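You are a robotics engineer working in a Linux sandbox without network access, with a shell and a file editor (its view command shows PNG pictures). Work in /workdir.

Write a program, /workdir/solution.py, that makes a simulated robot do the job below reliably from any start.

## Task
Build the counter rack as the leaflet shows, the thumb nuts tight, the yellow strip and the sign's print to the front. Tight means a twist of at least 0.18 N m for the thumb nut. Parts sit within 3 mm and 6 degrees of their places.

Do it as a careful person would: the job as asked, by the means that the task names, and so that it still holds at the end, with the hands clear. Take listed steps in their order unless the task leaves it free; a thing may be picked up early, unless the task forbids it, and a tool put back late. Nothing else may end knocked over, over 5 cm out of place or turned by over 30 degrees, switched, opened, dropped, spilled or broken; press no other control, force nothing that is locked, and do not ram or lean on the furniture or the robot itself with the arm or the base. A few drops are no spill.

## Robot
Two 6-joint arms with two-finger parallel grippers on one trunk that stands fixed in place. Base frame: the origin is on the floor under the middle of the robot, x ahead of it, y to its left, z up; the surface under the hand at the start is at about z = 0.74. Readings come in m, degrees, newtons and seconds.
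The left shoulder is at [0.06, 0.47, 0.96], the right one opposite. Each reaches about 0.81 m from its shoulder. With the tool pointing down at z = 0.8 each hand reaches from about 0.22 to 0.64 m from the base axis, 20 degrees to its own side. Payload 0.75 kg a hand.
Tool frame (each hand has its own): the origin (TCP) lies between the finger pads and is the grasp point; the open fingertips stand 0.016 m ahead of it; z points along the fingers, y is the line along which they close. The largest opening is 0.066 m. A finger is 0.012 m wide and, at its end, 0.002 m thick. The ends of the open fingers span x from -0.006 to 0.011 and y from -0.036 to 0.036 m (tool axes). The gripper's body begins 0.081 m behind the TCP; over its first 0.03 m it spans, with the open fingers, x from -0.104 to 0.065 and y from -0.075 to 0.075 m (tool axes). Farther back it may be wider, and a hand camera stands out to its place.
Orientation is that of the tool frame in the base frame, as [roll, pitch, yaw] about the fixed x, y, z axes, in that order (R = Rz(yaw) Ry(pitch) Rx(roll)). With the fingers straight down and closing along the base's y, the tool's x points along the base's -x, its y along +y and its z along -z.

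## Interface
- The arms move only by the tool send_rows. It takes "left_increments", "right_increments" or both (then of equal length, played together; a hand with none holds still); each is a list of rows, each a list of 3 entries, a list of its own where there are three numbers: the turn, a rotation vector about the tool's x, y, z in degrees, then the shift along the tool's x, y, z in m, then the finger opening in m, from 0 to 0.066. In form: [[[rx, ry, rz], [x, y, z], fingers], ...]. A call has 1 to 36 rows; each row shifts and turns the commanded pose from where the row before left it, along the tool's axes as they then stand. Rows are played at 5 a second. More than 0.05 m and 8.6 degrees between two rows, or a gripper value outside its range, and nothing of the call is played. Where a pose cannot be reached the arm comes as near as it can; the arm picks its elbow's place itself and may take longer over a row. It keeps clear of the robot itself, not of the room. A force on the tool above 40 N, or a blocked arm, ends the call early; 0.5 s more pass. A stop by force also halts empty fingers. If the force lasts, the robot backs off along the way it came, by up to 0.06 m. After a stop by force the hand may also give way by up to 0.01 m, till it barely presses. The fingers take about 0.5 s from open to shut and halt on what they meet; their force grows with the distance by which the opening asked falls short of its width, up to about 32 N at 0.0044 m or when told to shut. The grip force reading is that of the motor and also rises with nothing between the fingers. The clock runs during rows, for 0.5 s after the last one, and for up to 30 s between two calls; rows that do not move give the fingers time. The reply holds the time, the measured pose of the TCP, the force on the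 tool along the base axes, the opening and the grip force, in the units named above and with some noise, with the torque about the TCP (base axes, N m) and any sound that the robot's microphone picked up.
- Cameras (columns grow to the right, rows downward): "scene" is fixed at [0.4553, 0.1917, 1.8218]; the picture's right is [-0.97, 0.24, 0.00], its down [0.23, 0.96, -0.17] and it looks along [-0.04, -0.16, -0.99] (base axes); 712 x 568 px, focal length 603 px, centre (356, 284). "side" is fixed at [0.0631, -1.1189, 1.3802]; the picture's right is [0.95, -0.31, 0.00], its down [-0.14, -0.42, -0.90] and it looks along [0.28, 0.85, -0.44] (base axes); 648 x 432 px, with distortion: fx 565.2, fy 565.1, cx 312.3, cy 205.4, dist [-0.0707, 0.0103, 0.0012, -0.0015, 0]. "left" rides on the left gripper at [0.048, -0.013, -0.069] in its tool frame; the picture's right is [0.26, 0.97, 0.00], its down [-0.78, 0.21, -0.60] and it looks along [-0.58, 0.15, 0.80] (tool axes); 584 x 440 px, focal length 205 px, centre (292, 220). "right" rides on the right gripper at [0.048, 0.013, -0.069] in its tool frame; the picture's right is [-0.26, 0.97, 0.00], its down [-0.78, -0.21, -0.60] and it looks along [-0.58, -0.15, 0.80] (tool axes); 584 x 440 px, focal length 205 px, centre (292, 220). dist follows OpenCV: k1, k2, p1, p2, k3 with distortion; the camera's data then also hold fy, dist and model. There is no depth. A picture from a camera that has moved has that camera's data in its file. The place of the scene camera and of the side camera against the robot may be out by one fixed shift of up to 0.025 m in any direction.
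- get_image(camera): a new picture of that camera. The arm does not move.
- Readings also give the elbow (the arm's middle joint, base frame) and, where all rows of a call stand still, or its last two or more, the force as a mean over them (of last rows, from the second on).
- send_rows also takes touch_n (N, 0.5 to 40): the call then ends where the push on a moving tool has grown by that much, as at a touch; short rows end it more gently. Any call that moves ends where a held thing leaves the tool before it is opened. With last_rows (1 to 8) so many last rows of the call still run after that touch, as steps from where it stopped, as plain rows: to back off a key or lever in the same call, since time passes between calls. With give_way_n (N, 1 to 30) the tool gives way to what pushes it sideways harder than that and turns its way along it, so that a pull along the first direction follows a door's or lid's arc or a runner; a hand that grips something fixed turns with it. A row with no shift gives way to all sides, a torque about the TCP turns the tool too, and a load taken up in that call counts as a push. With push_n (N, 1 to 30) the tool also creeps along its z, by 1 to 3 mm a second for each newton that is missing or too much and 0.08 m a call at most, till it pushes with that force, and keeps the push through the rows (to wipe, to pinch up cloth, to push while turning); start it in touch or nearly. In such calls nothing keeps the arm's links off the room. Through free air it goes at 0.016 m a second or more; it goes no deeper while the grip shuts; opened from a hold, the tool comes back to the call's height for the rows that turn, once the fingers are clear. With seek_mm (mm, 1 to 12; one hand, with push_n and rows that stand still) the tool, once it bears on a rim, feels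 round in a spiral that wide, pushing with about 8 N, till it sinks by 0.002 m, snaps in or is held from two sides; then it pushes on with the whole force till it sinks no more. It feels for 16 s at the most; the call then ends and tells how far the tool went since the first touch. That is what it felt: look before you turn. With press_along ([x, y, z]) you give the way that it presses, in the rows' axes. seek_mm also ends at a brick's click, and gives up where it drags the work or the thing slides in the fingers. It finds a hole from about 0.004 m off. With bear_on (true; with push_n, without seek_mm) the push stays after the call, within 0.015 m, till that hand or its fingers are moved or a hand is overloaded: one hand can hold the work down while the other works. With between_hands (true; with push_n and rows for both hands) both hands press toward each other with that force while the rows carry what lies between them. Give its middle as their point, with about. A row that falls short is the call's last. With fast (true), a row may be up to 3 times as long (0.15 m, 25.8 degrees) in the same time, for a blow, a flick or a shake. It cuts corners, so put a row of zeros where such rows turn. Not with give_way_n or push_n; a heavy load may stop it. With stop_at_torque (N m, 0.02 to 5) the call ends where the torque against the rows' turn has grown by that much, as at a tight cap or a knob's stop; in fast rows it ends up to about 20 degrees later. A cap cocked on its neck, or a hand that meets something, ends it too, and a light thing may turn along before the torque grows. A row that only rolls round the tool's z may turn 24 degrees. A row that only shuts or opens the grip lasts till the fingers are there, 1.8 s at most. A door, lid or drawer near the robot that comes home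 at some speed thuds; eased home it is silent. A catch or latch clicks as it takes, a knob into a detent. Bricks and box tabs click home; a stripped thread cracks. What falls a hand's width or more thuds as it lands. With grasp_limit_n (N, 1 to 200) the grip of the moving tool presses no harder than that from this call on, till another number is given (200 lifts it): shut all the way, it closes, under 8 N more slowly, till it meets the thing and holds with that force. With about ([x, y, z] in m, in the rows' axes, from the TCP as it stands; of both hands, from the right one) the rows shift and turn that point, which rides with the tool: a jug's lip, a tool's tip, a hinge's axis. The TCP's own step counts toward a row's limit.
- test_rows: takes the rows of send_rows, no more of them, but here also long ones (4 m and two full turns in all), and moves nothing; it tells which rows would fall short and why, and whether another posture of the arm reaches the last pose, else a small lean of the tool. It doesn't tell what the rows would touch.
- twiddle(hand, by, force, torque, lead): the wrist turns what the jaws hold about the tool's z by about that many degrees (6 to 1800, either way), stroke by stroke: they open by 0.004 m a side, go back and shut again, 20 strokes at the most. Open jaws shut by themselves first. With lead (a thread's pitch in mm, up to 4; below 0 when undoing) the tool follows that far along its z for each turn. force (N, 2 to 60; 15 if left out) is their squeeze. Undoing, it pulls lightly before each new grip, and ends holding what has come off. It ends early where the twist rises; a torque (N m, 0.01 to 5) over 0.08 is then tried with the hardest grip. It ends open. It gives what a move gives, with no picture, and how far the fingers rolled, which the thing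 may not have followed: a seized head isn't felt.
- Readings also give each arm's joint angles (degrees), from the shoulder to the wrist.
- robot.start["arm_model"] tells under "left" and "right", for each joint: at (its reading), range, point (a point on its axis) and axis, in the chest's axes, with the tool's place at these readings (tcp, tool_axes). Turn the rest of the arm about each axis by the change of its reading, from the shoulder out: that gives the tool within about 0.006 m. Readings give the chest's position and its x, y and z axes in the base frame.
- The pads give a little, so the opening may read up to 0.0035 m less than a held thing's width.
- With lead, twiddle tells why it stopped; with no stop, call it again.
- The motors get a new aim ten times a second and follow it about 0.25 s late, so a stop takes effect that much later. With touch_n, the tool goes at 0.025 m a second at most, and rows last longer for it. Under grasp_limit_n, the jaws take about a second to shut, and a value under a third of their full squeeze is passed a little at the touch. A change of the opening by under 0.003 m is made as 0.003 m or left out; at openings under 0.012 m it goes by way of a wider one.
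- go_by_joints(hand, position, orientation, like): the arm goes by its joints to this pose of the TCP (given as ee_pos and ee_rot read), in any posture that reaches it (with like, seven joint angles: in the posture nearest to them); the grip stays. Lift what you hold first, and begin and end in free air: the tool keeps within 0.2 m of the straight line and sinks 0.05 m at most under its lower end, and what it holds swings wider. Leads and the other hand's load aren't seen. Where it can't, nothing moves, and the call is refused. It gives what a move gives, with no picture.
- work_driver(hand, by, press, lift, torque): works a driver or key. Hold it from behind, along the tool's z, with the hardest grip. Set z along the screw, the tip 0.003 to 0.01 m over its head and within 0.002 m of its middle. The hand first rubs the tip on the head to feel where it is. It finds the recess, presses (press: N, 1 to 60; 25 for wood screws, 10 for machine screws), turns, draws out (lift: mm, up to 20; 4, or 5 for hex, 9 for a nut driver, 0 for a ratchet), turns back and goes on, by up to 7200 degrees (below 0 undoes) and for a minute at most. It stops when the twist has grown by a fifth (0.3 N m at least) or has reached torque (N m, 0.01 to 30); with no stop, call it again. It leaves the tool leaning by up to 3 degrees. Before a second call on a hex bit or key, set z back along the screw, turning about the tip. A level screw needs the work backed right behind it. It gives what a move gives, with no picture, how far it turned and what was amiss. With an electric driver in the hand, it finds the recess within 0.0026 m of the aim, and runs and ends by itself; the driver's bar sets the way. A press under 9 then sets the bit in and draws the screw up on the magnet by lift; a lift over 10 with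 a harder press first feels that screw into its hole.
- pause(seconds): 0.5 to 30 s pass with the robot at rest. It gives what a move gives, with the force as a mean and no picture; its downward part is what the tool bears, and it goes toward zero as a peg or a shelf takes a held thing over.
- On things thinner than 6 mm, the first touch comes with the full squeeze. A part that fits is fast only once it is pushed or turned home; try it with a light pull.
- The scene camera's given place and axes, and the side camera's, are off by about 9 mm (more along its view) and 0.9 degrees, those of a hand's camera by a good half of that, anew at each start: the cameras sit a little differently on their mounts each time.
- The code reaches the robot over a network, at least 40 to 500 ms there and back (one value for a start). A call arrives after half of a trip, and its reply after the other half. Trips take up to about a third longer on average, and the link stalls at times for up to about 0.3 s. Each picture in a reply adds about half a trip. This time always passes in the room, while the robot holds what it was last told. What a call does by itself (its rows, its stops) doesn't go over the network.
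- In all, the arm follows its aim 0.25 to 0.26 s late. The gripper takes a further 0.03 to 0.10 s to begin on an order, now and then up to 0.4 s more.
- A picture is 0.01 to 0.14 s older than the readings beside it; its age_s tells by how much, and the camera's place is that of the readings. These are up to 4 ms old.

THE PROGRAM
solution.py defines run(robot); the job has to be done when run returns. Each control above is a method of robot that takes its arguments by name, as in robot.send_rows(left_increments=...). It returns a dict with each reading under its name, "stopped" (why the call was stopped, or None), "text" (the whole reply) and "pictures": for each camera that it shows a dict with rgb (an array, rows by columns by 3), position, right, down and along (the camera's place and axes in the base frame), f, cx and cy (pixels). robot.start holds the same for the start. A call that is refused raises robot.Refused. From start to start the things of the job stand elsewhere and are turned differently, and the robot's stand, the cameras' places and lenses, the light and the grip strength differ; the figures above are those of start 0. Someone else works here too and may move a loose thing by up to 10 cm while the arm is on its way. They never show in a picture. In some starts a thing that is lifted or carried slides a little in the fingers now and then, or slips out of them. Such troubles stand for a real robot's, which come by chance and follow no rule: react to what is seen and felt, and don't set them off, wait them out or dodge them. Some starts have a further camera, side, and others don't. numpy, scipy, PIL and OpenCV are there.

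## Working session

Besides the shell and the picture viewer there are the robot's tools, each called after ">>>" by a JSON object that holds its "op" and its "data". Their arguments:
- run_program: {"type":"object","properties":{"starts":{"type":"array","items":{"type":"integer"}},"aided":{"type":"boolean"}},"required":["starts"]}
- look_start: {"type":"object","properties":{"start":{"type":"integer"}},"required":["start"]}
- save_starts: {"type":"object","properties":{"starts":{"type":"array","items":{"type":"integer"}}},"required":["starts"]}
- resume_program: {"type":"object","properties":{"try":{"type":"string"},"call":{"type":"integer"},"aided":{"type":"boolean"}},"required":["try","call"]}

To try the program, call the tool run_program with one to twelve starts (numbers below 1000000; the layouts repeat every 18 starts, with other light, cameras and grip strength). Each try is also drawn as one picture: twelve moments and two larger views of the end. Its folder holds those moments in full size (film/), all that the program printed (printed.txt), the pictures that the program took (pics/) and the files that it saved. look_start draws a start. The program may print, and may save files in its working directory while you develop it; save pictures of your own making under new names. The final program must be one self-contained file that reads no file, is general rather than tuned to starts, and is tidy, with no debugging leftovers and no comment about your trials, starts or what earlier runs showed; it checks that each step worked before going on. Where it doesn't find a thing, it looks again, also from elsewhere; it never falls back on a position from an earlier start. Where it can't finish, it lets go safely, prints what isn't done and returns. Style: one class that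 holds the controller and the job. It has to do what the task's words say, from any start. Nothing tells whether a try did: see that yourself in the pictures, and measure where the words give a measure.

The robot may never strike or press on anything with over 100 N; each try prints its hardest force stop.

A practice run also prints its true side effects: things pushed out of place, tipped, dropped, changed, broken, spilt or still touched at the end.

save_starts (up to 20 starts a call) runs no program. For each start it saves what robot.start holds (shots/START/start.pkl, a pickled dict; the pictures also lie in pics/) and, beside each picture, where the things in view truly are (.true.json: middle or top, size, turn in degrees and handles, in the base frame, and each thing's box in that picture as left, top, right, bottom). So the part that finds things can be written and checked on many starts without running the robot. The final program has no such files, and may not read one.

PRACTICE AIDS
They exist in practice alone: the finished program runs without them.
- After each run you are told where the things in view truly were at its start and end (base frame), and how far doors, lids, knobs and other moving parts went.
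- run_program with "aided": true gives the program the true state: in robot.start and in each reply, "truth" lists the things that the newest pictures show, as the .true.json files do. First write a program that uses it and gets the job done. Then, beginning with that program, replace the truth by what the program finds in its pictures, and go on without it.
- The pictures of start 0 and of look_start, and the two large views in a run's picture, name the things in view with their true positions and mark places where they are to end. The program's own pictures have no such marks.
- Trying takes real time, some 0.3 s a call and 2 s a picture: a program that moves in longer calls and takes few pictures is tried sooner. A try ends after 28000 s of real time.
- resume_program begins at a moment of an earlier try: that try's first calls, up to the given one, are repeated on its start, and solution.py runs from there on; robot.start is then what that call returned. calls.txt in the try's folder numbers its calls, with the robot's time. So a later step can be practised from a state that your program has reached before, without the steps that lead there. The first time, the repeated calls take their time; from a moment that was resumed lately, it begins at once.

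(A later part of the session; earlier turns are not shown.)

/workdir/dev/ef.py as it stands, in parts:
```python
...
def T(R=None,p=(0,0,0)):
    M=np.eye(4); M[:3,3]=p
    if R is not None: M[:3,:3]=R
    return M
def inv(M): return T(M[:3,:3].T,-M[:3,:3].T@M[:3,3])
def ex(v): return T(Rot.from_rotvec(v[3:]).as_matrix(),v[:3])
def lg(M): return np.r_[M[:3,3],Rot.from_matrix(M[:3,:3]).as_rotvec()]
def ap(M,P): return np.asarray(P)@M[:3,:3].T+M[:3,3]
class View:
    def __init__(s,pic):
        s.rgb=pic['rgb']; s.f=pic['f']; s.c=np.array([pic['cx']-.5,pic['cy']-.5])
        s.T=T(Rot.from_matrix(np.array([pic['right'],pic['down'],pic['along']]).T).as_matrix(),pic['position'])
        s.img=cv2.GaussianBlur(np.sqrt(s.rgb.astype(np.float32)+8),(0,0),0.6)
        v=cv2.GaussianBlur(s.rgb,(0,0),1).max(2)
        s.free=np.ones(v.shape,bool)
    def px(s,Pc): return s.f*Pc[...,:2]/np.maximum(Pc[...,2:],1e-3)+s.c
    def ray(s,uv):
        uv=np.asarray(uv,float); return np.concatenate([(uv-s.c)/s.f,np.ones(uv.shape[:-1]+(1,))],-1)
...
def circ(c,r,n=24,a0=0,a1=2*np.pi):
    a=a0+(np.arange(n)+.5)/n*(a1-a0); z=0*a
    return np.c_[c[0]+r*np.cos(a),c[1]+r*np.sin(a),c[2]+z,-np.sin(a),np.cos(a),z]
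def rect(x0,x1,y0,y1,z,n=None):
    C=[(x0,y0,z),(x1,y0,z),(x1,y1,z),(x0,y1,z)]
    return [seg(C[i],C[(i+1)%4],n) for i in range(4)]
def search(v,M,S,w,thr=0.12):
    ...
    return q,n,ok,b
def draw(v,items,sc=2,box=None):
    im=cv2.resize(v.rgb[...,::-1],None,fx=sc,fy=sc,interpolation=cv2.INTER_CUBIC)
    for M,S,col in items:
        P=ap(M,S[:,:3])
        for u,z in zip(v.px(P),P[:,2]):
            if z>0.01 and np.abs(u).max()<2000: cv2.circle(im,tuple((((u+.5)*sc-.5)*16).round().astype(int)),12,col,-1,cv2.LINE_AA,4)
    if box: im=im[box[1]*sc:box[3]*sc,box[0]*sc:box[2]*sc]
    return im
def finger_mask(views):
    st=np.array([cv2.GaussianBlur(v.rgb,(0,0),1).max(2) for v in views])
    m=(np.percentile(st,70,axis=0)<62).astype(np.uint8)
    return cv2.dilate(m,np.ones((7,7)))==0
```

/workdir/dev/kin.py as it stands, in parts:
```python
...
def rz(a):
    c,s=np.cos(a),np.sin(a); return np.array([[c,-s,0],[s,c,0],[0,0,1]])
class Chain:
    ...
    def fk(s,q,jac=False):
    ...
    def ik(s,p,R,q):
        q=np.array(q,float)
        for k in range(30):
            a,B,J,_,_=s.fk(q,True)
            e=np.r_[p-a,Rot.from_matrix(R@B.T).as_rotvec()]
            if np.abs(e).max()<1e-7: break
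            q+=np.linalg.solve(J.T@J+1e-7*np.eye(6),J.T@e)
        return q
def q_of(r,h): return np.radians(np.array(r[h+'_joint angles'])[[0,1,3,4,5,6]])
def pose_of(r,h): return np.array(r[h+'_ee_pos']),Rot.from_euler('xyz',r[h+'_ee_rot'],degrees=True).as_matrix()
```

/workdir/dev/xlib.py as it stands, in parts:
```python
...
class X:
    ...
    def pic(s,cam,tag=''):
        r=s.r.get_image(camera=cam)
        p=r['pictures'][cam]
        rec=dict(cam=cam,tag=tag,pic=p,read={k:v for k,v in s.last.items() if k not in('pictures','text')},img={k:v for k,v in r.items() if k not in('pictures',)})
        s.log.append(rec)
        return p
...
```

View /workdir/tmp/a.png

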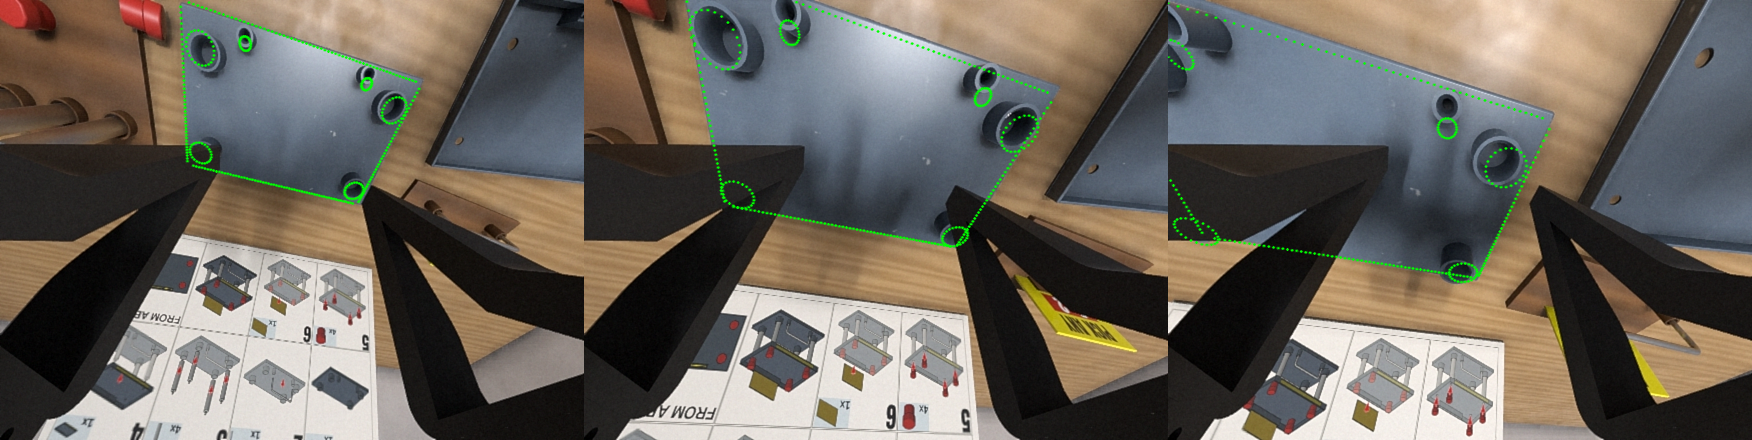

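```bash
cd /workdir/dev; cat >> ef.py <<'E'
def bundle(views,poses,model,shape,free,widths=(6,4,3,2,2,1.5),prior=(0.01,0.06),verbose=True,fixpose=False):
    """poses: object->camera.  model(shape,eye)->(S,vis)"""
    shape=dict(shape); poses=[p.copy() for p in poses]; P0=[p.copy() for p in poses]
    for w in widths:
        nf=len(free); H=np.zeros((nf+6*len(views),)*2); g=np.zeros(len(H)); stats=[]
        for k,(v,M) in enumerate(zip(views,poses)):
            eye=inv(M)[:3,3]; S,vis=model(shape,eye)
            q,n,ok,st=search(v,M,S,w); ok&=vis
            res=lambda M_,S_:((v.px(ap(M_,S_[ok,:3]))-q[ok])*n[ok]).sum(1)
            r=res(M,S); J=[]
            for f in free:
                s2=dict(shape); s2[f]+=1e-5; J.append((res(M,model(s2,eye)[0])-r)/1e-5)
            for i in range(6):
                d=np.zeros(6); d[i]=1e-6; J.append((res(ex(d)@M,S)-r)/1e-6)
            J=np.array(J).T; sg=max(0.3,w/5); W=1/(1+(r/sg)**2)**2/sg**2
            ix=np.r_[np.arange(nf),nf+6*k+np.arange(6)].astype(int)
            H[np.ix_(ix,ix)]+=J.T@(J*W[:,None]); g[ix]+=J.T@(W*r)
            pw=1/np.array([prior[0]]*3+[prior[1]]*3)**2; e=lg(M@inv(P0[k]))
            H[ix[nf:],ix[nf:]]+=pw; g[ix[nf:]]+=pw*e
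            stats.append((int(ok.sum()),int((np.abs(r)<0.7).sum())))
        H[np.arange(nf),np.arange(nf)]+=1/0.003**2
        d=-np.linalg.solve(H,g)
        for i,f in enumerate(free): shape[f]+=d[i]
        poses=[ex(d[nf+6*k:nf+6*k+6])@M for k,M in enumerate(poses)]
    if verbose: print({k:round(x*1e3,2) for k,x in shape.items()})
    return poses,shape,stats
def base_model(s,eye):
    S=[];V=[]
    X,Y=s['X'],s['Y']
    top=rect(-X,X,-Y,Y,s['z0'],40); bot=rect(-X,X,-Y,Y,0,40)
    side=[eye[1]<-Y,eye[0]>X,eye[1]>Y,eye[0]<-X]
    for i in range(4):
        S+=[top[i],bot[i]]; V+=[np.full(40,not side[i]),np.full(40,side[i])]
    for sx in(1,-1):
        for sy in(1,-1):
            for r in('r1','r2'): S.append(circ((sx*s['a'],sy*s['b'],s['z1']),s[r],32)); V.append(np.ones(32,bool))
        for r in('r3','r4'): S.append(circ((sx*s['c'],-s['d'],s['z2']),s[r],16)); V.append(np.ones(16,bool))
    return np.vstack(S),np.concatenate(V)
E
cat > a2.py <<'E'
from ef import *
L=pickle.load(open('../runs/004_start0/log.pkl','rb'))
Tb=T(rz(-np.pi/2),(0.438,0.03,0.74))
sh=dict(X=.125,Y=.08,z0=.014,a=.098,b=.05,z1=.034,r1=.013,r2=.0155,c=.06,d=.066,z2=.038,r3=.005,r4=.0075)
vs=[View(L[i]['pic']) for i in(0,1,2)]
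fm=finger_mask([View(L[i]['pic']) for i in range(8)])
for v in vs: v.free=fm
ps=[inv(v.T)@Tb for v in vs]
def only_plate(s,eye):
    S,V=base_model(s,eye); V[320:]=False; return S,V
ps,_,st=bundle(vs,ps,only_plate,sh,[],(12,8,6,4,3,2))
ps,sh,st=bundle(vs,ps,base_model,sh,['a','b','z1','c','d','z2'],(6,5,4,3,3))
ps,sh,st=bundle(vs,ps,base_model,sh,['a','b','z1','c','d','z2','r1','r2','r3','r4'],(3,2,2,1.5,1.5,1.5))
print(st)
for v,M in zip(vs,ps):
    E=Tb@inv(M)@inv(v.T); print((Tb@inv(M))[:3,3]-v.T[:3,3],np.degrees(lg(E)[3:]))
def vis(M):
    S,V=base_model(sh,inv(M)[:3,3]); return S[V]
cv2.imwrite('../tmp/a.png',np.vstack([draw(v,[(M,vis(M),(0,255,0))],3,(0,0,584,200)) for v,M in zip(vs[1:],ps[1:])]))
E
python3 a2.py
```

```text
{'X': 125.0, 'Y': 80.0, 'z0': 14.0, 'a': 98.0, 'b': 50.0, 'z1': 34.0, 'r1': 13.0, 'r2': 15.5, 'c': 60.0, 'd': 66.0, 'z2': 38.0, 'r3': 5.0, 'r4': 7.5}
{'X': 125.0, 'Y': 80.0, 'z0': 14.0, 'a': np.float64(98.17), 'b': np.float64(50.06), 'z1': np.float64(32.37), 'r1': 13.0, 'r2': 15.5, 'c': np.float64(60.4), 'd': np.float64(66.84), 'z2': np.float64(35.4), 'r3': 5.0, 'r4': 7.5}
{'X': 125.0, 'Y': 80.0, 'z0': 14.0, 'a': np.float64(97.37), 'b': np.float64(49.82), 'z1': np.float64(33.22), 'r1': np.float64(12.54), 'r2': np.float64(14.95), 'c': np.float64(60.22), 'd': np.float64(66.94), 'z2': np.float64(36.12), 'r3': np.float64(5.07), 'r4': np.float64(7.61)}
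[(371, 302), (287, 233), (209, 136)]
[ 0.0048  0.0035 -0.0001] [-0.6567  1.0385 -1.2349]
[ 0.0055  0.0046 -0.0013] [-0.9691  0.9171 -0.5454]
[-0.0012  0.0116 -0.0092] [-2.2734 -1.6831 -1.321 ]
```

View /workdir/tmp/a.png

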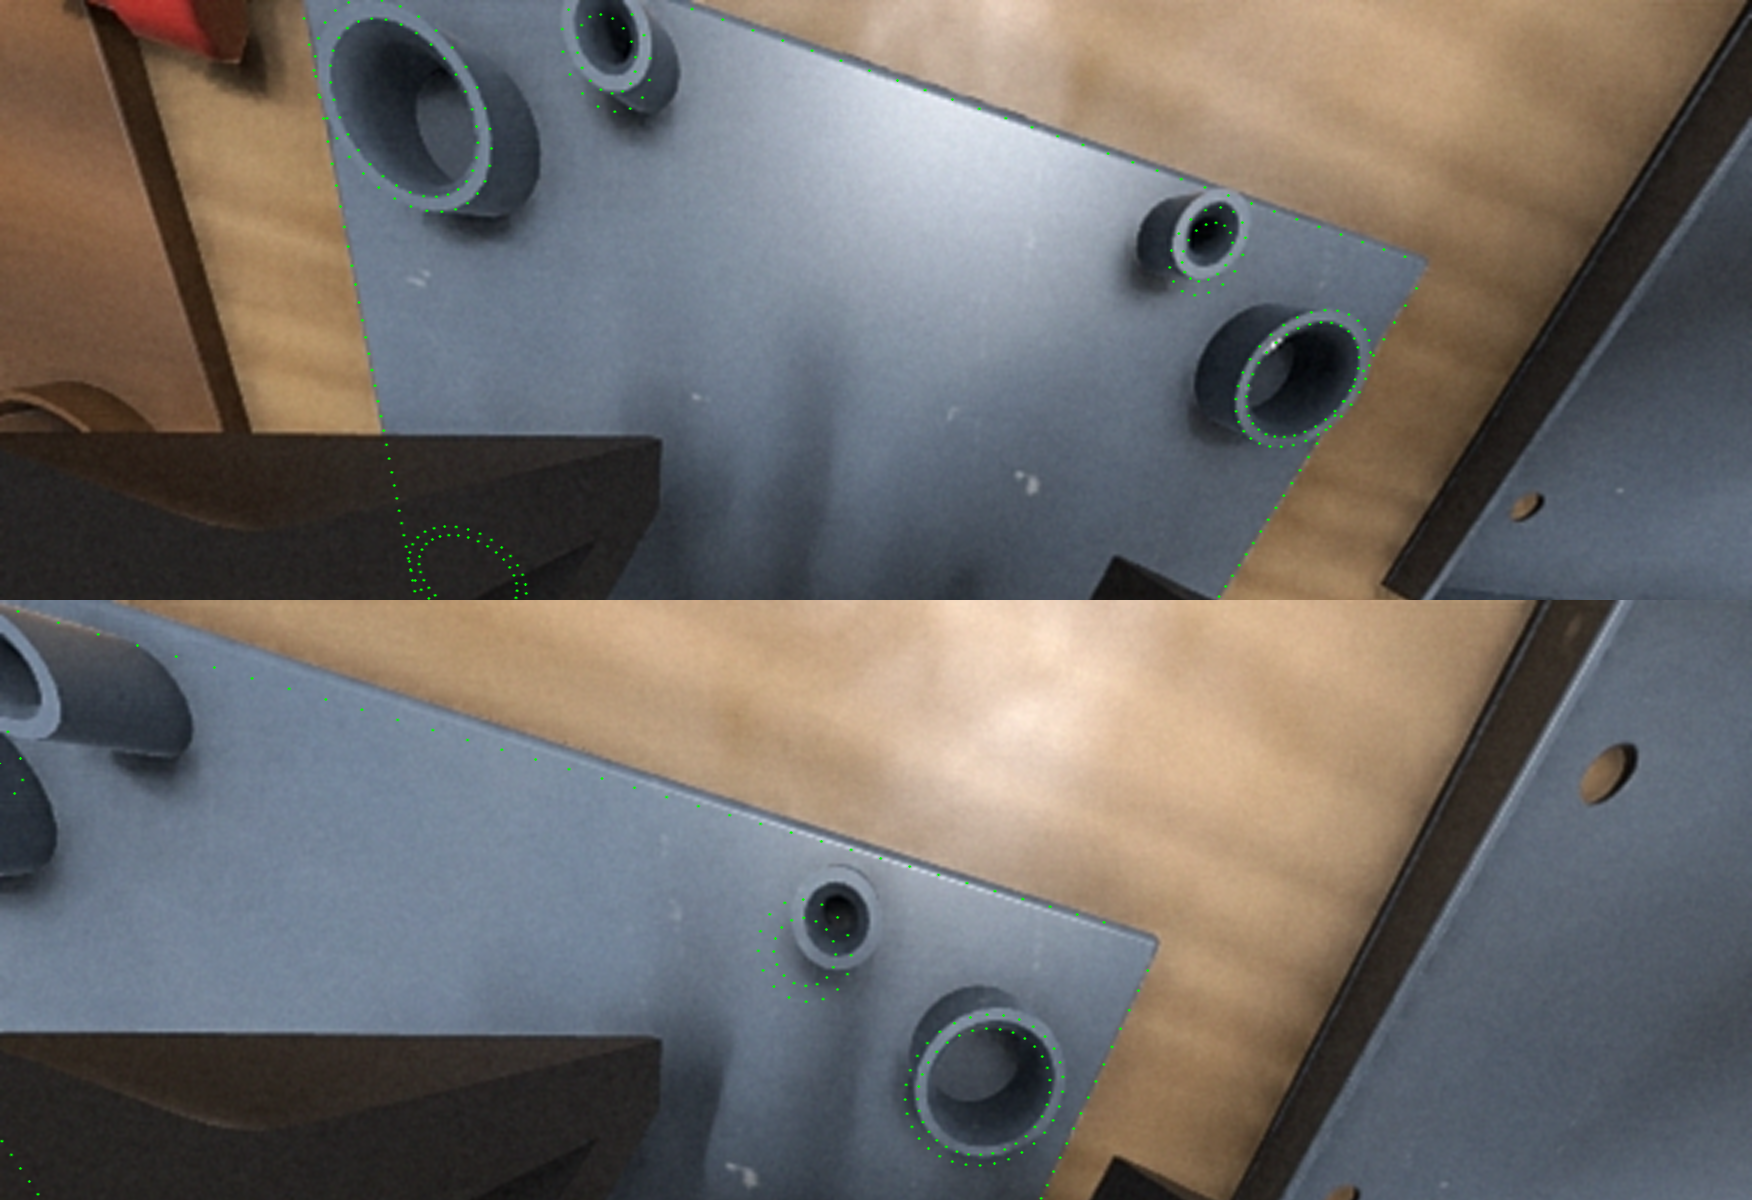

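```bash
cd /workdir/dev; python3 - <<'E'
import re
s=open('ef.py').read()
a=s.index('class View'); b=s.index('def draw(')
new='''LUM=np.array([1,1,1])/3.; BLUE=np.array([-1,0,1.]); RED=np.array([1,-1,0.]); YEL=np.array([0,1,-1.]); ANY=np.zeros(3)
class View:
    def __init__(s,pic):
        s.rgb=pic['rgb']; s.f=pic['f']; s.c=np.array([pic['cx']-.5,pic['cy']-.5])
        s.T=T(Rot.from_matrix(np.array([pic['right'],pic['down'],pic['along']]).T).as_matrix(),pic['position'])
        s.img=np.log(cv2.GaussianBlur(s.rgb.astype(np.float32),(0,0),0.6)+40)
        s.free=np.ones(s.rgb.shape[:2],bool); s._g={}
    def px(s,Pc): return s.f*Pc[...,:2]/np.maximum(Pc[...,2:],1e-3)+s.c
    def ray(s,uv):
        uv=np.asarray(uv,float); return np.concatenate([(uv-s.c)/s.f,np.ones(uv.shape[:-1]+(1,))],-1)
    def grad(s,sg):
        if sg not in s._g:
            b=cv2.GaussianBlur(s.img,(0,0),sg)
            g=np.stack([cv2.Sobel(b,-1,1,0),cv2.Sobel(b,-1,0,1)],2)*(sg*2.5/8)
            g[~s.free]=0; g[[0,-1]]=0; g[:,[0,-1]]=0
            s._g[sg]=g
        return s._g[sg]
# sample: P(3) T(3) inward direction(3) feature that is higher inward(3)
def seg(a,b,n=None,inw=(0,0,0),ft=ANY,trim=0.03):
    a=np.array(a,float);b=np.array(b,float); L=np.linalg.norm(b-a)
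    n=n or max(3,int(L/0.004)); t=np.linspace(trim,1-trim,n)[:,None]
    return np.hstack([a+t*(b-a),np.tile(np.r_[(b-a)/L,inw,ft],(n,1))])
def circ(c,r,n=24,ft=ANY,a0=0,a1=2*np.pi):
    a=a0+(np.arange(n)+.5)/n*(a1-a0); z=0*a
    return np.c_[c[0]+r*np.cos(a),c[1]+r*np.sin(a),c[2]+z,-np.sin(a),np.cos(a),z,-np.cos(a),-np.sin(a),z,np.tile(ft,(n,1))]
def rect(x0,x1,y0,y1,z,n=None,ft=ANY,up=0):
    C=[(x0,y0,z),(x1,y0,z),(x1,y1,z),(x0,y1,z)]; I=[(0,1,0),(-1,0,0),(0,-1,0),(1,0,0)]
    return [seg(C[i],C[(i+1)%4],n,(0,0,up) if up else I[i],ft) for i in range(4)]
def frame2d(v,M,S):
    P=ap(M,S[:,:3]); uv=v.px(P); t=v.px(P+1e-4*S[:,3:6]@M[:3,:3].T)-uv
    t/=np.linalg.norm(t,axis=1)[:,None]+1e-12; n=np.c_[t[:,1],-t[:,0]]
    i=v.px(P+1e-4*S[:,6:9]@M[:3,:3].T)-uv
    n*=np.where((i*n).sum(1)<0,-1,1)[:,None]
    return P,uv,t,n
def resp(g,ft):
    return np.where(ft.any(-1),(g*ft).sum(-1),np.linalg.norm(g,axis=-1)/np.sqrt(3))
def search(v,M,S,w,thr=0.02):
    P,uv,t,n=frame2d(v,M,S)
    d=np.arange(-np.ceil(w)-1,np.ceil(w)+1.01,0.5)
    prof=0
    for k in(-1,0,1):
        G=(uv[:,None]+d[None,:,None]*n[:,None]+k*t[:,None]).astype(np.float32)
        prof=prof+cv2.remap(v.img,G[...,0],G[...,1],cv2.INTER_LINEAR,borderMode=cv2.BORDER_REPLICATE)/3
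    g=resp(prof[:,2:]-prof[:,:-2],S[:,None,9:12]); dd=d[1:-1]
    pk=(g[:,1:-1]>=g[:,:-2])&(g[:,1:-1]>g[:,2:])
    sc=g[:,1:-1]*pk*np.exp(-0.5*(dd[1:-1]/w)**2*1.5)
    i=sc.argmax(1)+1; r=np.arange(len(S))
    a,b,c=g[r,i-1],g[r,i],g[r,i+1]
    off=dd[i]+np.clip(0.25*(a-c)/np.minimum(a-2*b+c,-1e-9),-.5,.5)
    H,W=v.free.shape
    q=uv+off[:,None]*n
    ok=(sc.max(1)>0)&(b>thr)&(P[:,2]>0.02)&(q[:,0]>2)&(q[:,0]<W-3)&(q[:,1]>2)&(q[:,1]<H-3)
    ok[ok]&=v.free[q[ok,1].round().astype(int),q[ok,0].round().astype(int)]
    return q,n,ok,b
def coarse(v,M,S,sig,scales=(4,3,2,1.5,1.5,1),K=1500,seed=0):
    """random search over the camera's place"""
    rng=np.random.default_rng(seed); mu=np.zeros(6); C=np.diag(np.array(sig)**2); H,W=v.free.shape
    P,uv,t,n=frame2d(v,M,S); keep=(P[:,2]>0.02)&(np.abs(uv-v.c)<v.c+15).all(1)
    S=S[keep]; P=P[keep]; n=n[keep]; best=mu
    for sg in scales:
        D=rng.multivariate_normal(mu,C,K); D[0]=best
        Q=np.einsum('kij,nj->kni',Rot.from_rotvec(D[:,3:]).as_matrix(),P)+D[:,None,:3]
        u=v.px(Q).round().astype(int)
        g=v.grad(sg)[np.clip(u[...,1],0,H-1),np.clip(u[...,0],0,W-1)]
        r=resp(np.einsum('knac,na->knc',g,n),S[None,:,9:12])
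        sc=np.tanh(r/0.2).sum(1)-0.5*((D/sig)**2).sum(1)*0.5
        o=np.argsort(-sc)[:K//40]; best=D[o[0]]; mu=D[o].mean(0); C=np.cov(D[o].T)*1.5+np.diag(np.array(sig)**2)*1e-3
    return ex(best)@M
'''
s=s[:a]+new+s[b:]
s=s.replace("top=rect(-X,X,-Y,Y,s['z0'],40); bot=rect(-X,X,-Y,Y,0,40)","top=rect(-X,X,-Y,Y,s['z0'],40,BLUE); bot=rect(-X,X,-Y,Y,0,40,BLUE,1)")
s=s.replace("s[r],32))","s[r],32,-LUM if r=='r1' else LUM))").replace("s[r],16))","s[r],16,-LUM if r=='r3' else LUM))")
s=s.replace("round(x*1e3,2)","round(float(x)*1e3,2)")
open('ef.py','w').write(s)
E
cat > a2.py <<'E'
from ef import *
import time
Tb=T(rz(-np.pi/2),(0.438,0.03,0.74))
sh=dict(X=.125,Y=.08,z0=.014,a=.0975,b=.05,z1=.034,r1=.0125,r2=.015,c=.06,d=.068,z2=.038,r3=.005,r4=.0075)
vs=[];recs=[]
for run in('005_start0','005_start18'):
    L=pickle.load(open(f'../runs/{run}/log.pkl','rb'))
    for h in('left','right'):
        R=[l for l in L if l['cam']==h]; V=[View(l['pic']) for l in R]; fm=finger_mask(V)
        for v in V: v.free=fm
        vs+=V; recs+=[(run,h,l['read']) for l in R]
def vis(M):
    S,V=base_model(sh,inv(M)[:3,3]); return S[V]
t=time.time()
ps=[inv(v.T)@Tb for v in vs]
ps=[coarse(v,M,vis(M),[.007]*3+[.04]*3) for v,M in zip(vs,ps)]
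print(time.time()-t)
ps,_,st=bundle(vs,ps,base_model,sh,[],(5,4,3))
ps,sh,st=bundle(vs,ps,base_model,sh,['z0','a','b','z1','c','d','z2','r1','r2','r3','r4'],(4,3,3,2,2,2,1.5,1.5,1.5))
for v,M,s,r in zip(vs,ps,st,recs):
    E=Tb@inv(M)@inv(v.T); print(r[0][4:],r[1],s,(1e3*((Tb@inv(M))[:3,3]-v.T[:3,3])).round(1),np.degrees(lg(E)[3:]).round(2))
pickle.dump((recs,[Tb@inv(M) for M in ps],[v.T for v in vs],st),open('../tmp/cal.pkl','wb'))
I=[3,20,37,55]
im=[draw(vs[i],[(ps[i],vis(ps[i]),(0,255,0))],2,(50,0,500,260)) for i in I]
cv2.imwrite('../tmp/a.png',np.vstack([np.hstack(im[:2]),np.hstack(im[2:])]))
E
python3 a2.py
```

```text
39.512948989868164
{'X': 125.0, 'Y': 80.0, 'z0': 14.0, 'a': 97.5, 'b': 50.0, 'z1': 34.0, 'r1': 12.5, 'r2': 15.0, 'c': 60.0, 'd': 68.0, 'z2': 38.0, 'r3': 5.0, 'r4': 7.5}
{'X': 125.0, 'Y': 80.0, 'z0': 3.41, 'a': 95.13, 'b': 48.16, 'z1': 26.85, 'r1': 11.89, 'r2': 14.72, 'c': 60.06, 'd': 68.17, 'z2': 25.84, 'r3': 4.86, 'r4': 7.7}
start0 left (329, 289) [  7.6   1.7 -11.8] [-1.21  1.35  0.21]
start0 left (324, 300) [  4.2  -2.4 -12.3] [-0.94  1.65  0.03]
start0 left (278, 258) [  8.4   0.7 -11.2] [-1.05  1.66 -0.21]
start0 left (391, 366) [  8.6   1.2 -11.6] [-1.06  1.86 -0.41]
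start0 left (164, 161) [  4.7  12.1 -12.5] [-1.14  1.31 -0.2 ]
start0 left (236, 230) [  3.8  11.9 -11.7] [-1.29  1.45 -0.25]
start0 left (343, 329) [  8.6   7.  -11.4] [-1.04  1.52 -0.35]
start0 left (215, 201) [ 6.3 -2.3 -9.7] [-0.62  1.67 -0.31]
start0 left (211, 199) [  5.4  10.9 -11. ] [-1.54  1.42 -0.29]
start0 left (243, 242) [  5.4  10.6 -11.2] [-1.3   1.46 -0.48]
start0 left (259, 221) [  6.7  -0.4 -11.8] [-1.14  1.52  0.11]
start0 left (350, 343) [  7.7   4.1 -11.7] [-1.05  1.47 -0.07]
start0 left (400, 395) [  5.9  10.5 -12.1] [-0.91  1.36 -0.47]
start0 left (253, 241) [  3.9  11.2 -11.9] [-0.94  1.47 -0.22]
start0 left (371, 362) [  7.8   6.2 -11.6] [-1.02  1.57 -0.3 ]
start0 left (178, 175) [  5.1  10.6 -11.4] [-1.03  1.58 -0.14]
start0 right (386, 336) [-9.5 -3.9 -9.6] [ 2.36  0.53 -0.35]
start0 right (424, 414) [-7.   6.  -5.8] [ 2.15  1.19 -0.64]
start0 right (278, 274) [-6.7  5.5 -7.4] [ 2.22  0.88 -0.53]
start0 right (356, 340) [-10.   -1.   -9.2] [ 2.28  0.64 -0.67]
start0 right (428, 397) [ -9.5  -3.2 -10. ] [ 2.3   0.62 -0.44]
start0 right (369, 357) [-5.6  6.6 -6.4] [ 2.23  1.09 -0.78]
start0 right (343, 332) [-9.7  0.2 -9.3] [ 2.27  0.68 -0.91]
start0 right (417, 409) [-8.8  3.8 -7.3] [ 2.2   0.96 -0.68]
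start0 right (451, 448) [-8.6  2.5 -6.9] [ 2.34  0.93 -0.43]
start0 right (296, 292) [-6.9  5.9 -7.5] [ 2.19  0.94 -0.83]
start0 right (436, 409) [-9.6 -2.7 -9.8] [ 2.32  0.79 -0.4 ]
start0 right (421, 420) [-9.   2.1 -7.2] [ 2.21  0.81 -0.46]
start0 right (367, 364) [-9.2  2.9 -7.6] [ 2.22  1.07 -0.56]
start0 right (247, 247) [-4.2  5.8 -5.8] [ 2.37  1.   -0.45]
start0 right (254, 249) [-2.8  5.8 -5.1] [ 2.41  0.94 -0.7 ]
start0 right (374, 348) [ -9.6  -4.1 -10. ] [ 2.42  0.49 -0.51]
start18 left (348, 306) [  3.7   7.  -10.5] [-1.2   1.59  0.21]
start18 left (340, 318) [  4.5   4.2 -11. ] [-0.95  1.85  0.18]
start18 left (328, 312) [ 4.5  6.7 -9.9] [-1.18  1.84 -0.19]
start18 left (407, 382) [  4.9   6.6 -10.1] [-1.02  1.96 -0.37]
start18 left (178, 176) [ -0.    8.  -10.6] [-1.43  1.39 -0.19]
start18 left (239, 230) [-0.8  7.6 -9.7] [-1.56  1.53 -0.24]
start18 left (365, 350) [  2.1   8.6 -10. ] [-1.23  1.69 -0.36]
start18 left (219, 203) [ 5.2  4.8 -9.5] [-0.58  1.67 -0.28]
start18 left (233, 225) [-0.2  8.6 -9.2] [-1.78  1.56 -0.22]
start18 left (260, 255) [ 0.4  8.7 -9.2] [-1.6   1.75 -0.45]
start18 left (291, 255) [  5.2   6.1 -10.5] [-1.19  1.98  0.12]
start18 left (357, 346) [  2.1   7.5 -10.8] [-1.25  1.69 -0.07]
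start18 left (411, 404) [ -0.5   8.2 -10.6] [-1.16  1.38 -0.48]
start18 left (288, 272) [ -1.4   7.3 -10.5] [-1.22  1.39 -0.31]
start18 left (405, 399) [ 1.4  7.8 -9.8] [-1.19  1.76 -0.28]
start18 left (182, 182) [-0.7  7.9 -9.6] [-1.31  1.66 -0.17]
start18 right (376, 314) [-6.1 -5.7 -0.5] [ 2.17  0.75 -0.86]
start18 right (413, 378) [-7.2  0.6  2.8] [ 2.35  1.5  -1.13]
start18 right (266, 259) [-6.6  1.7  1.5] [ 2.35  1.08 -1.06]
start18 right (340, 298) [-7.1 -2.9  0.3] [ 2.03  0.84 -1.19]
start18 right (417, 356) [-6.9 -5.8 -0.6] [ 2.19  0.88 -0.91]
start18 right (363, 359) [-6.9  1.4  1.7] [ 2.44  1.21 -1.23]
start18 right (333, 312) [-7.4 -3.4 -0.6] [ 2.28  0.91 -1.36]
start18 right (406, 380) [-8.1  0.3  1.4] [ 2.13  1.19 -1.2 ]
start18 right (426, 401) [-9.2 -2.9  0.9] [ 2.37  1.17 -0.87]
start18 right (292, 287) [-7.4  2.   1.3] [ 2.29  1.01 -1.36]
start18 right (421, 370) [-8.  -5.8 -0.9] [ 2.24  0.9  -0.84]
start18 right (411, 392) [-9.3 -3.6  0.2] [ 2.32  1.1  -0.92]
start18 right (362, 340) [-7.4 -0.1  1.5] [ 2.07  1.32 -1.11]
start18 right (248, 242) [-7.6  1.8  1.9] [ 2.42  0.91 -0.94]
start18 right (237, 227) [-7.1  0.6  2.6] [ 2.67  0.93 -1.09]
start18 right (345, 298) [-6.2 -5.1 -0.5] [ 2.12  0.68 -1.  ]
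```

View /workdir/tmp/a.png

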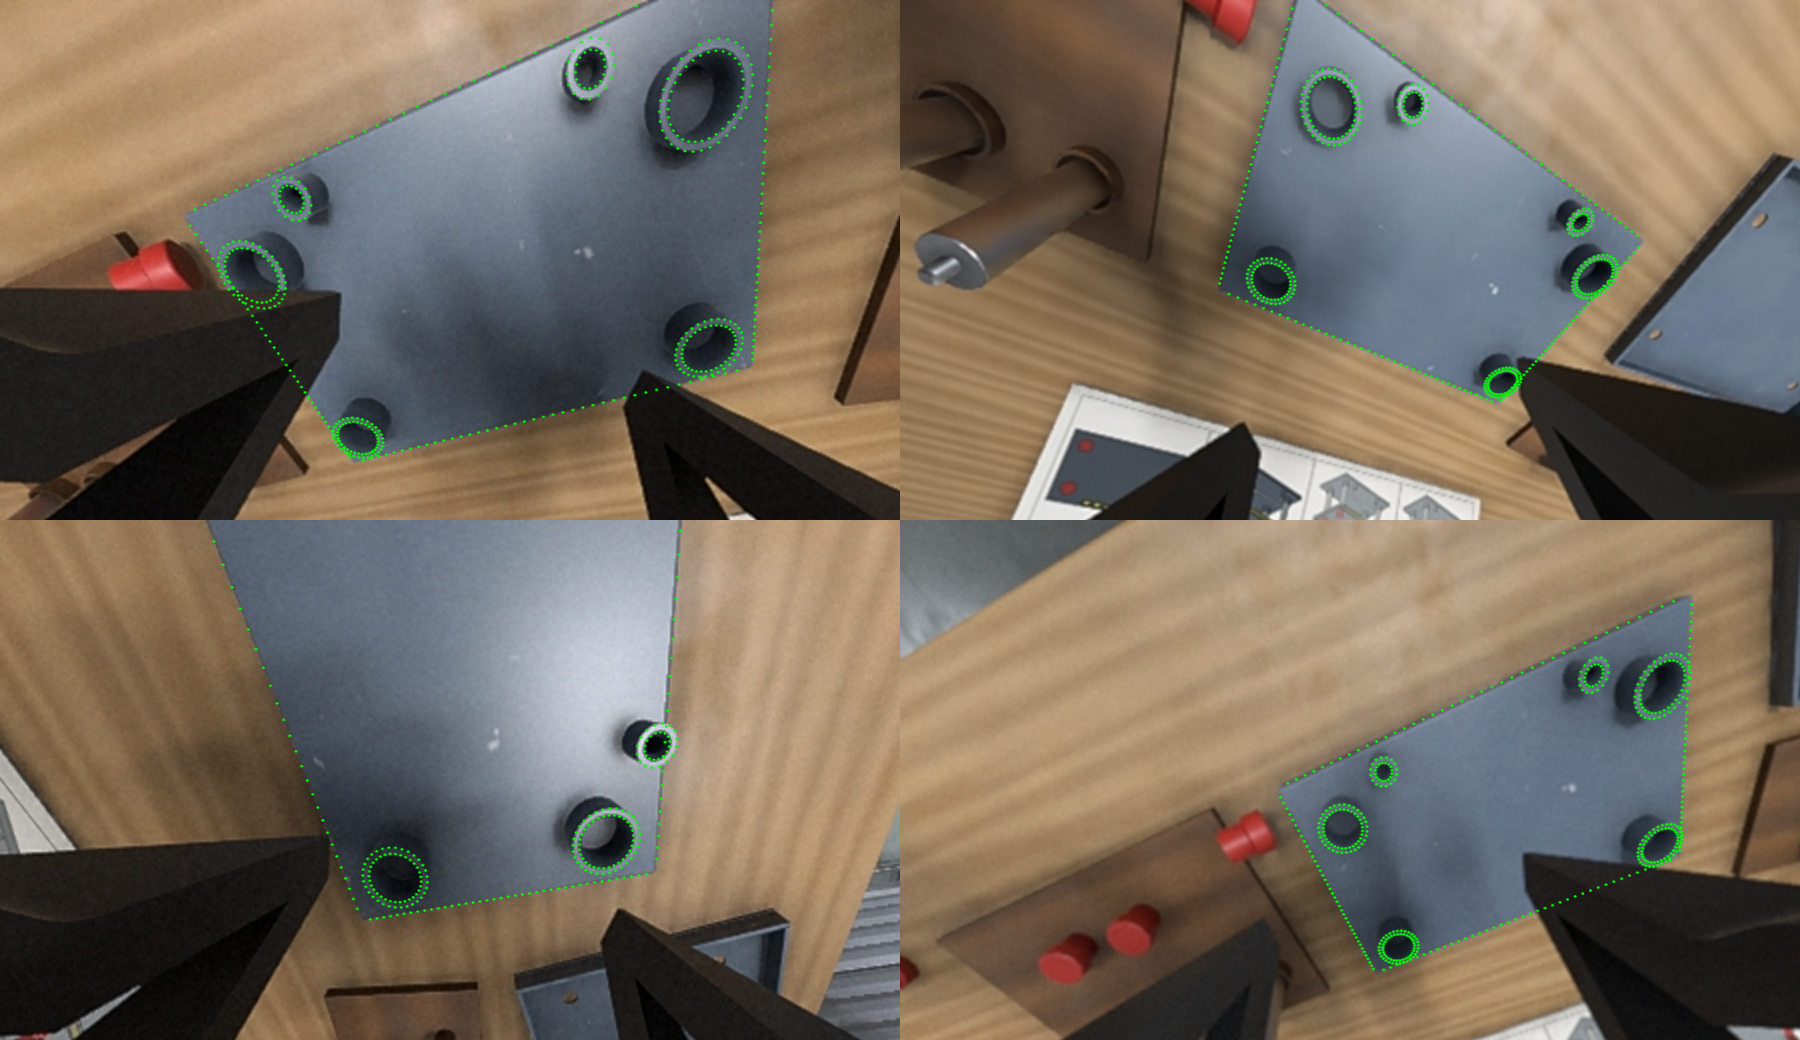

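```bash
cd /workdir/dev; sed -i "s/V+=\[np.full(40,not side\[i\]),np.full(40,side\[i\])\]/V+=[np.full(40,True),np.full(40,False)]/" ef.py
sed -i "s/^sh=dict.*/sh=dict(X=.125,Y=.08,z0=.014,a=.095,b=.048,z1=.038,r1=.012,r2=.0147,c=.06,d=.068,z2=.037,r3=.005,r4=.0077)/; s/\['z0','a'/['a'/" a2.py; python3 a2.py | head -3
cat > a3.py <<'E'
from ef import *
recs,Ct,Cr,st=pickle.load(open('../tmp/cal.pkl','rb'))
for run in('005_start0','005_start18'):
  mv,am=pickle.load(open(f'../runs/{run}/mv.pkl','rb'))
  for h in('left','right'):
    ch=Chain(am[h]); I=[i for i,r in enumerate(recs) if r[0]==run and r[1]==h]
    Q=[];MT=[]
    for i in I:
        p,R=pose_of(recs[i][2],h); Q.append(ch.ik(p,R,q_of(recs[i][2],h))); MT.append(lg(inv(T(R,p))@Cr[i]))
    MT=np.array(MT); print(run,h,'mount',MT.mean(0),MT.std(0)*1e3)
    M=ex(MT.mean(0))
    def res(x,pr=True):
        out=[]
        for i,q in zip(I,Q):
            p,R=ch.fk(q+x[:6]); C=T(R,p)@M@ex(x[6:12])
            out.append(np.r_[(C[:3,3]-Ct[i][:3,3])/0.0005,Rot.from_matrix(C[:3,:3]@Ct[i][:3,:3].T).as_rotvec()/0.003])
        return np.r_[np.ravel(out),x[:6]/0.05,x[6:9]/0.005,x[9:12]/0.01]
    s=least_squares(res,np.zeros(12),loss='soft_l1',x_scale=0.01); r=res(s.x)[:-12].reshape(-1,6)
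    print('  dq deg',np.degrees(s.x[:6]).round(2),'cam mm',(s.x[6:9]*1e3).round(1),'deg',np.degrees(s.x[9:]).round(2))
    print('  rms mm',(r[:,:3].std(0)*.5).round(2),'deg',np.degrees(r[:,3:].std(0)*.003).round(2))
    p,R=ch.fk(Q[0]); p2,R2=ch.fk(Q[0]+s.x[:6]); print('  tcp err',(p2-p)*1e3,Rot.from_matrix(R2@R.T).as_rotvec(degrees=True))
E
python3 a3.py
```

```text
40.910459756851196
{'X': 125.0, 'Y': 80.0, 'z0': 14.0, 'a': 95.0, 'b': 48.0, 'z1': 38.0, 'r1': 12.0, 'r2': 14.7, 'c': 60.0, 'd': 68.0, 'z2': 37.0, 'r3': 5.0, 'r4': 7.7}
{'X': 125.0, 'Y': 80.0, 'z0': 14.0, 'a': 94.95, 'b': 48.01, 'z1': 37.86, 'r1': 11.87, 'r2': 14.69, 'c': 59.96, 'd': 68.0, 'z2': 36.79, 'r3': 4.91, 'r4': 7.68}
005_start0 left mount [ 0.0475 -0.0128 -0.0698 -0.5426 -0.4196  1.2627] [0.2515 0.3639 0.1368 1.4454 1.4579 0.5658]
  dq deg [-0.92 -0.19  0.3   2.    0.26 -1.53] cam mm [-1.   4.8  6.4] deg [ 0.14 -0.13 -0.02]
  rms mm [0.4  0.29 0.24] deg [0.08 0.08 0.05]
  tcp err [-0.4933  2.8458  0.0841] [-1.0002  1.3093  0.2697]
005_start0 right mount [ 0.0479  0.0128 -0.0689 -0.4476 -0.5841  1.7576] [0.1744 0.2225 0.2373 1.4574 0.954  0.5221]
  dq deg [-0.38 -1.08  1.16  2.14 -1.18  0.11] cam mm [ 0.5 -7.3 -2.5] deg [ 0.01 -0.04 -0.03]
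  rms mm [0.44 0.75 0.32] deg [0.07 0.09 0.05]
  tcp err [-2.4613  2.9084  4.3976] [ 2.2428  0.8532 -0.3399]
005_start18 left mount [ 0.0476 -0.0129 -0.0698 -0.5435 -0.4189  1.2632] [0.1849 0.2548 0.1493 0.7482 0.5425 0.8122]
  dq deg [-0.94 -0.23  0.4   1.99  0.19 -1.55] cam mm [3.  1.9 1.9] deg [ 0.36 -0.14 -0.07]
  rms mm [0.54 0.26 0.35] deg [0.08 0.1  0.03]
  tcp err [-0.5919  3.1524 -0.0966] [-0.9958  1.3004  0.2657]
005_start18 right mount [ 0.0478  0.0129 -0.069  -0.4485 -0.5825  1.7578] [0.1647 0.1637 0.1607 0.9681 0.6059 0.4982]
  dq deg [-0.35 -0.96  1.04  2.12 -1.08  0.59] cam mm [-3.   0.5 -8.7] deg [ 0.19 -0.06  0.02]
  rms mm [0.57 0.89 0.44] deg [0.12 0.11 0.06]
  tcp err [-2.6264  3.111   3.9804] [ 2.155   0.9091 -0.7668]
```

```bash
cd /workdir/dev; cat > a4.py <<'E'
from ef import *
for run in('005_start0','005_start18'):
  mv,am=pickle.load(open(f'../runs/{run}/mv.pkl','rb'))
  for h in('left','right'):
    ch=Chain(am[h]); D=[];TA=[];G=[]
    for m in mv:
        if m['h']!=h: continue
        r=m['read']; p,R=pose_of(r,h); q=ch.ik(p,R,q_of(r,h)); qc=ch.ik(*m['cmd'],q)
        _,_,J,A,P=ch.fk(q,True)
        tau=J.T@np.r_[r[h+'_wrist_force'],r[h+'_wrist_torque']]
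        sh=P[1]
        # gravity levers
        lev=lambda i,pt: -np.cross(A[i],pt-P[i])[2]
        D.append(qc-q);TA.append(tau);G.append([lev(1,P[2]),lev(2,P[4]),lev(4,p),lev(3,p)])
    D=np.array(D);TA=np.array(TA);G=np.array(G)
    print(run,h)
    for j in range(6):
        X=np.c_[TA[:,j],np.ones(len(D))]
        if j in(1,2): X=np.c_[X,G[:,:3]]
        if j==4: X=np.c_[X,G[:,2]]
        c=np.linalg.lstsq(X,D[:,j],rcond=None)[0]
        print('  j',j,'K',round(-1/c[0],1),'coef deg',np.degrees(c[1:]).round(2),'res',np.degrees((X@c-D[:,j]).std()).round(3),'dq pct',np.degrees(np.percentile(D[:,j],[1,10,50,90,99])).round(2),'tau',np.percentile(TA[:,j],[1,10,90,99]).round(2))
E
python3 a4.py
cat > a5.py <<'E'
from ef import *
import json
for s in range(18):
    d=pickle.load(open(f'../shots/{s}/start.pkl','rb')); v=View(d['pictures']['scene'])
    xs=np.arange(0.1,1.1,0.002); ys=np.arange(0.8,-0.8,-0.002)
    X,Y=np.meshgrid(xs[::-1],ys,indexing='ij'); u=v.px(ap(inv(v.T),np.stack([X,Y,0*X+0.74],-1))).astype(np.float32)
    im=cv2.remap(v.rgb,u[...,0],u[...,1],cv2.INTER_LINEAR).astype(float)
    wood=(im[...,0]>im[...,2]*1.3)&(im[...,0]>60)
    fr=wood[:,250:550].mean(1); e=xs[::-1][np.where(fr>0.25)[0].max()]
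    T_=json.load(open(f'../shots/{s}/pics/000_scene.true.json'))['things']
    px=np.mean([t['centre'] for t in T_ if t['name']=='rack post'],0)
    print(s,'edge',round(e,3),'posts',px.round(3),'rel',round(px[0]-0.045-e,3))
E
python3 a5.py
```

```text
005_start0 left
  j 0 K 207.9 coef deg [0.03] res 0.128 dq pct [-0.3  -0.17 -0.01  0.25  0.33] tau [-0.79 -0.41  0.45  0.6 ]
  j 1 K -341.5 coef deg [-13.71   1.    41.53  12.24] res 0.835 dq pct [-3.   -2.63 -1.4  -0.18  0.05] tau [-1.95 -1.37  2.37  2.86]
  j 2 K 414.9 coef deg [-1.07 -0.46  2.7   1.42] res 0.196 dq pct [-1.21 -1.05 -0.46  0.26  0.58] tau [-4.97 -4.4   4.8   5.28]
  j 3 K -8123.1 coef deg [-0.01] res 0.072 dq pct [-0.16 -0.09 -0.02  0.06  0.22] tau [-0.3  -0.16  0.16  0.21]
  j 4 K -717.4 coef deg [ 0.05 -6.36] res 0.226 dq pct [-0.5  -0.29  0.03  0.41  0.59] tau [-3.72 -2.98  3.01  3.85]
  j 5 K 17.5 coef deg [-0.01] res 0.171 dq pct [-0.36 -0.17 -0.05  0.23  0.47] tau [-0.06 -0.04  0.03  0.05]
005_start0 right
  j 0 K 208.9 coef deg [0.01] res 0.13 dq pct [-0.29 -0.19  0.02  0.2   0.29] tau [-0.57 -0.34  0.38  0.53]
  j 1 K -314.0 coef deg [  2.55  -1.9  -11.81  19.27] res 0.747 dq pct [-2.86 -2.23 -1.01 -0.09  0.01] tau [-2.34 -1.5   2.17  3.13]
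  j 2 K 425.0 coef deg [-1.87 -0.85  5.34  0.55] res 0.184 dq pct [-1.33 -1.14 -0.44  0.18  0.38] tau [-5.21 -4.14  4.44  5.78]
  j 3 K 2578.2 coef deg [0.07] res 0.089 dq pct [-0.28 -0.01  0.08  0.13  0.22] tau [-0.32 -0.19  0.16  0.26]
  j 4 K -770.4 coef deg [ 0.06 -4.93] res 0.211 dq pct [-0.39 -0.23  0.02  0.43  0.55] tau [-4.15 -2.63  2.51  4.72]
  j 5 K 13.9 coef deg [-0.03] res 0.147 dq pct [-0.33 -0.22  0.02  0.21  0.4 ] tau [-0.06 -0.04  0.03  0.04]
005_start18 left
  j 0 K 172.2 coef deg [-0.11] res 0.136 dq pct [-0.36 -0.3  -0.19  0.12  0.25] tau [-0.7  -0.38  0.4   0.6 ]
  j 1 K -2530.1 coef deg [-16.37   0.69  50.92  15.98] res 0.863 dq pct [-3.06 -2.71 -1.53 -0.19  0.01] tau [-1.99 -1.45  2.55  2.9 ]
  j 2 K 428.0 coef deg [-3.04  1.14  8.61  2.39] res 0.224 dq pct [-1.24 -0.97 -0.17  0.3   0.61] tau [-4.88 -4.32  4.69  5.35]
  j 3 K -527.8 coef deg [0.19] res 0.082 dq pct [-0.06  0.05  0.21  0.27  0.28] tau [-0.27 -0.14  0.18  0.24]
  j 4 K -742.5 coef deg [-0.05 -7.05] res 0.237 dq pct [-0.6  -0.39 -0.12  0.31  0.44] tau [-3.75 -3.05  2.9   3.64]
  j 5 K 17.0 coef deg [0.02] res 0.139 dq pct [-0.35 -0.15 -0.03  0.21  0.38] tau [-0.07 -0.03  0.04  0.05]
005_start18 right
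  j 0 K 233.5 coef deg [-0.01] res 0.125 dq pct [-0.27 -0.22  0.03  0.16  0.27] tau [-0.66 -0.33  0.3   0.5 ]
  j 1 K -333.7 coef deg [ 1.87 -1.48 -9.67 16.92] res 0.741 dq pct [-2.71 -2.19 -1.09 -0.11  0.02] tau [-2.38 -1.4   2.13  2.97]
  j 2 K 415.0 coef deg [-1.52 -0.85  4.31  0.27] res 0.175 dq pct [-1.26 -1.06 -0.35  0.18  0.36] tau [-5.33 -4.27  4.46  5.88]
  j 3 K 711.9 coef deg [0.06] res 0.099 dq pct [-0.31 -0.04  0.08  0.13  0.27] tau [-0.29 -0.2   0.13  0.22]
  j 4 K -799.6 coef deg [ 0.05 -5.59] res 0.201 dq pct [-0.47 -0.26  0.01  0.37  0.49] tau [-3.97 -2.73  2.57  4.43]
  j 5 K 16.3 coef deg [-0.05] res 0.134 dq pct [-0.33 -0.26  0.02  0.18  0.36] tau [-0.07 -0.05  0.03  0.05]
0 edge 0.218 posts [ 0.483 -0.255  0.819] rel 0.22
1 edge 0.262 posts [ 0.533 -0.255  0.819] rel 0.226
2 edge 0.334 posts [ 0.582 -0.26   0.819] rel 0.203
3 edge 0.274 posts [ 0.523 -0.254  0.819] rel 0.204
4 edge 0.144 posts [ 0.433 -0.205  0.819] rel 0.244
5 edge 0.284 posts [ 0.533 -0.255  0.819] rel 0.204
6 edge 0.216 posts [ 0.477 -0.205  0.819] rel 0.216
7 edge 0.258 posts [ 0.524 -0.202  0.819] rel 0.221
8 edge 0.34 posts [ 0.583 -0.255  0.819] rel 0.198
9 edge 0.22 posts [ 0.474 -0.158  0.819] rel 0.209
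10 edge 0.312 posts [ 0.583 -0.205  0.819] rel 0.226
11 edge 0.504 posts [ 0.533 -0.255  0.819] rel -0.016
12 edge 0.276 posts [ 0.533 -0.255  0.819] rel 0.212
13 edge 0.352 posts [ 0.583 -0.205  0.819] rel 0.186
14 edge 0.284 posts [ 0.533 -0.155  0.819] rel 0.204
15 edge 0.28 posts [ 0.533 -0.255  0.819] rel 0.208
16 edge 0.296 posts [ 0.533 -0.255  0.819] rel 0.192
17 edge 0.276 posts [ 0.522 -0.263  0.819] rel 0.201
```

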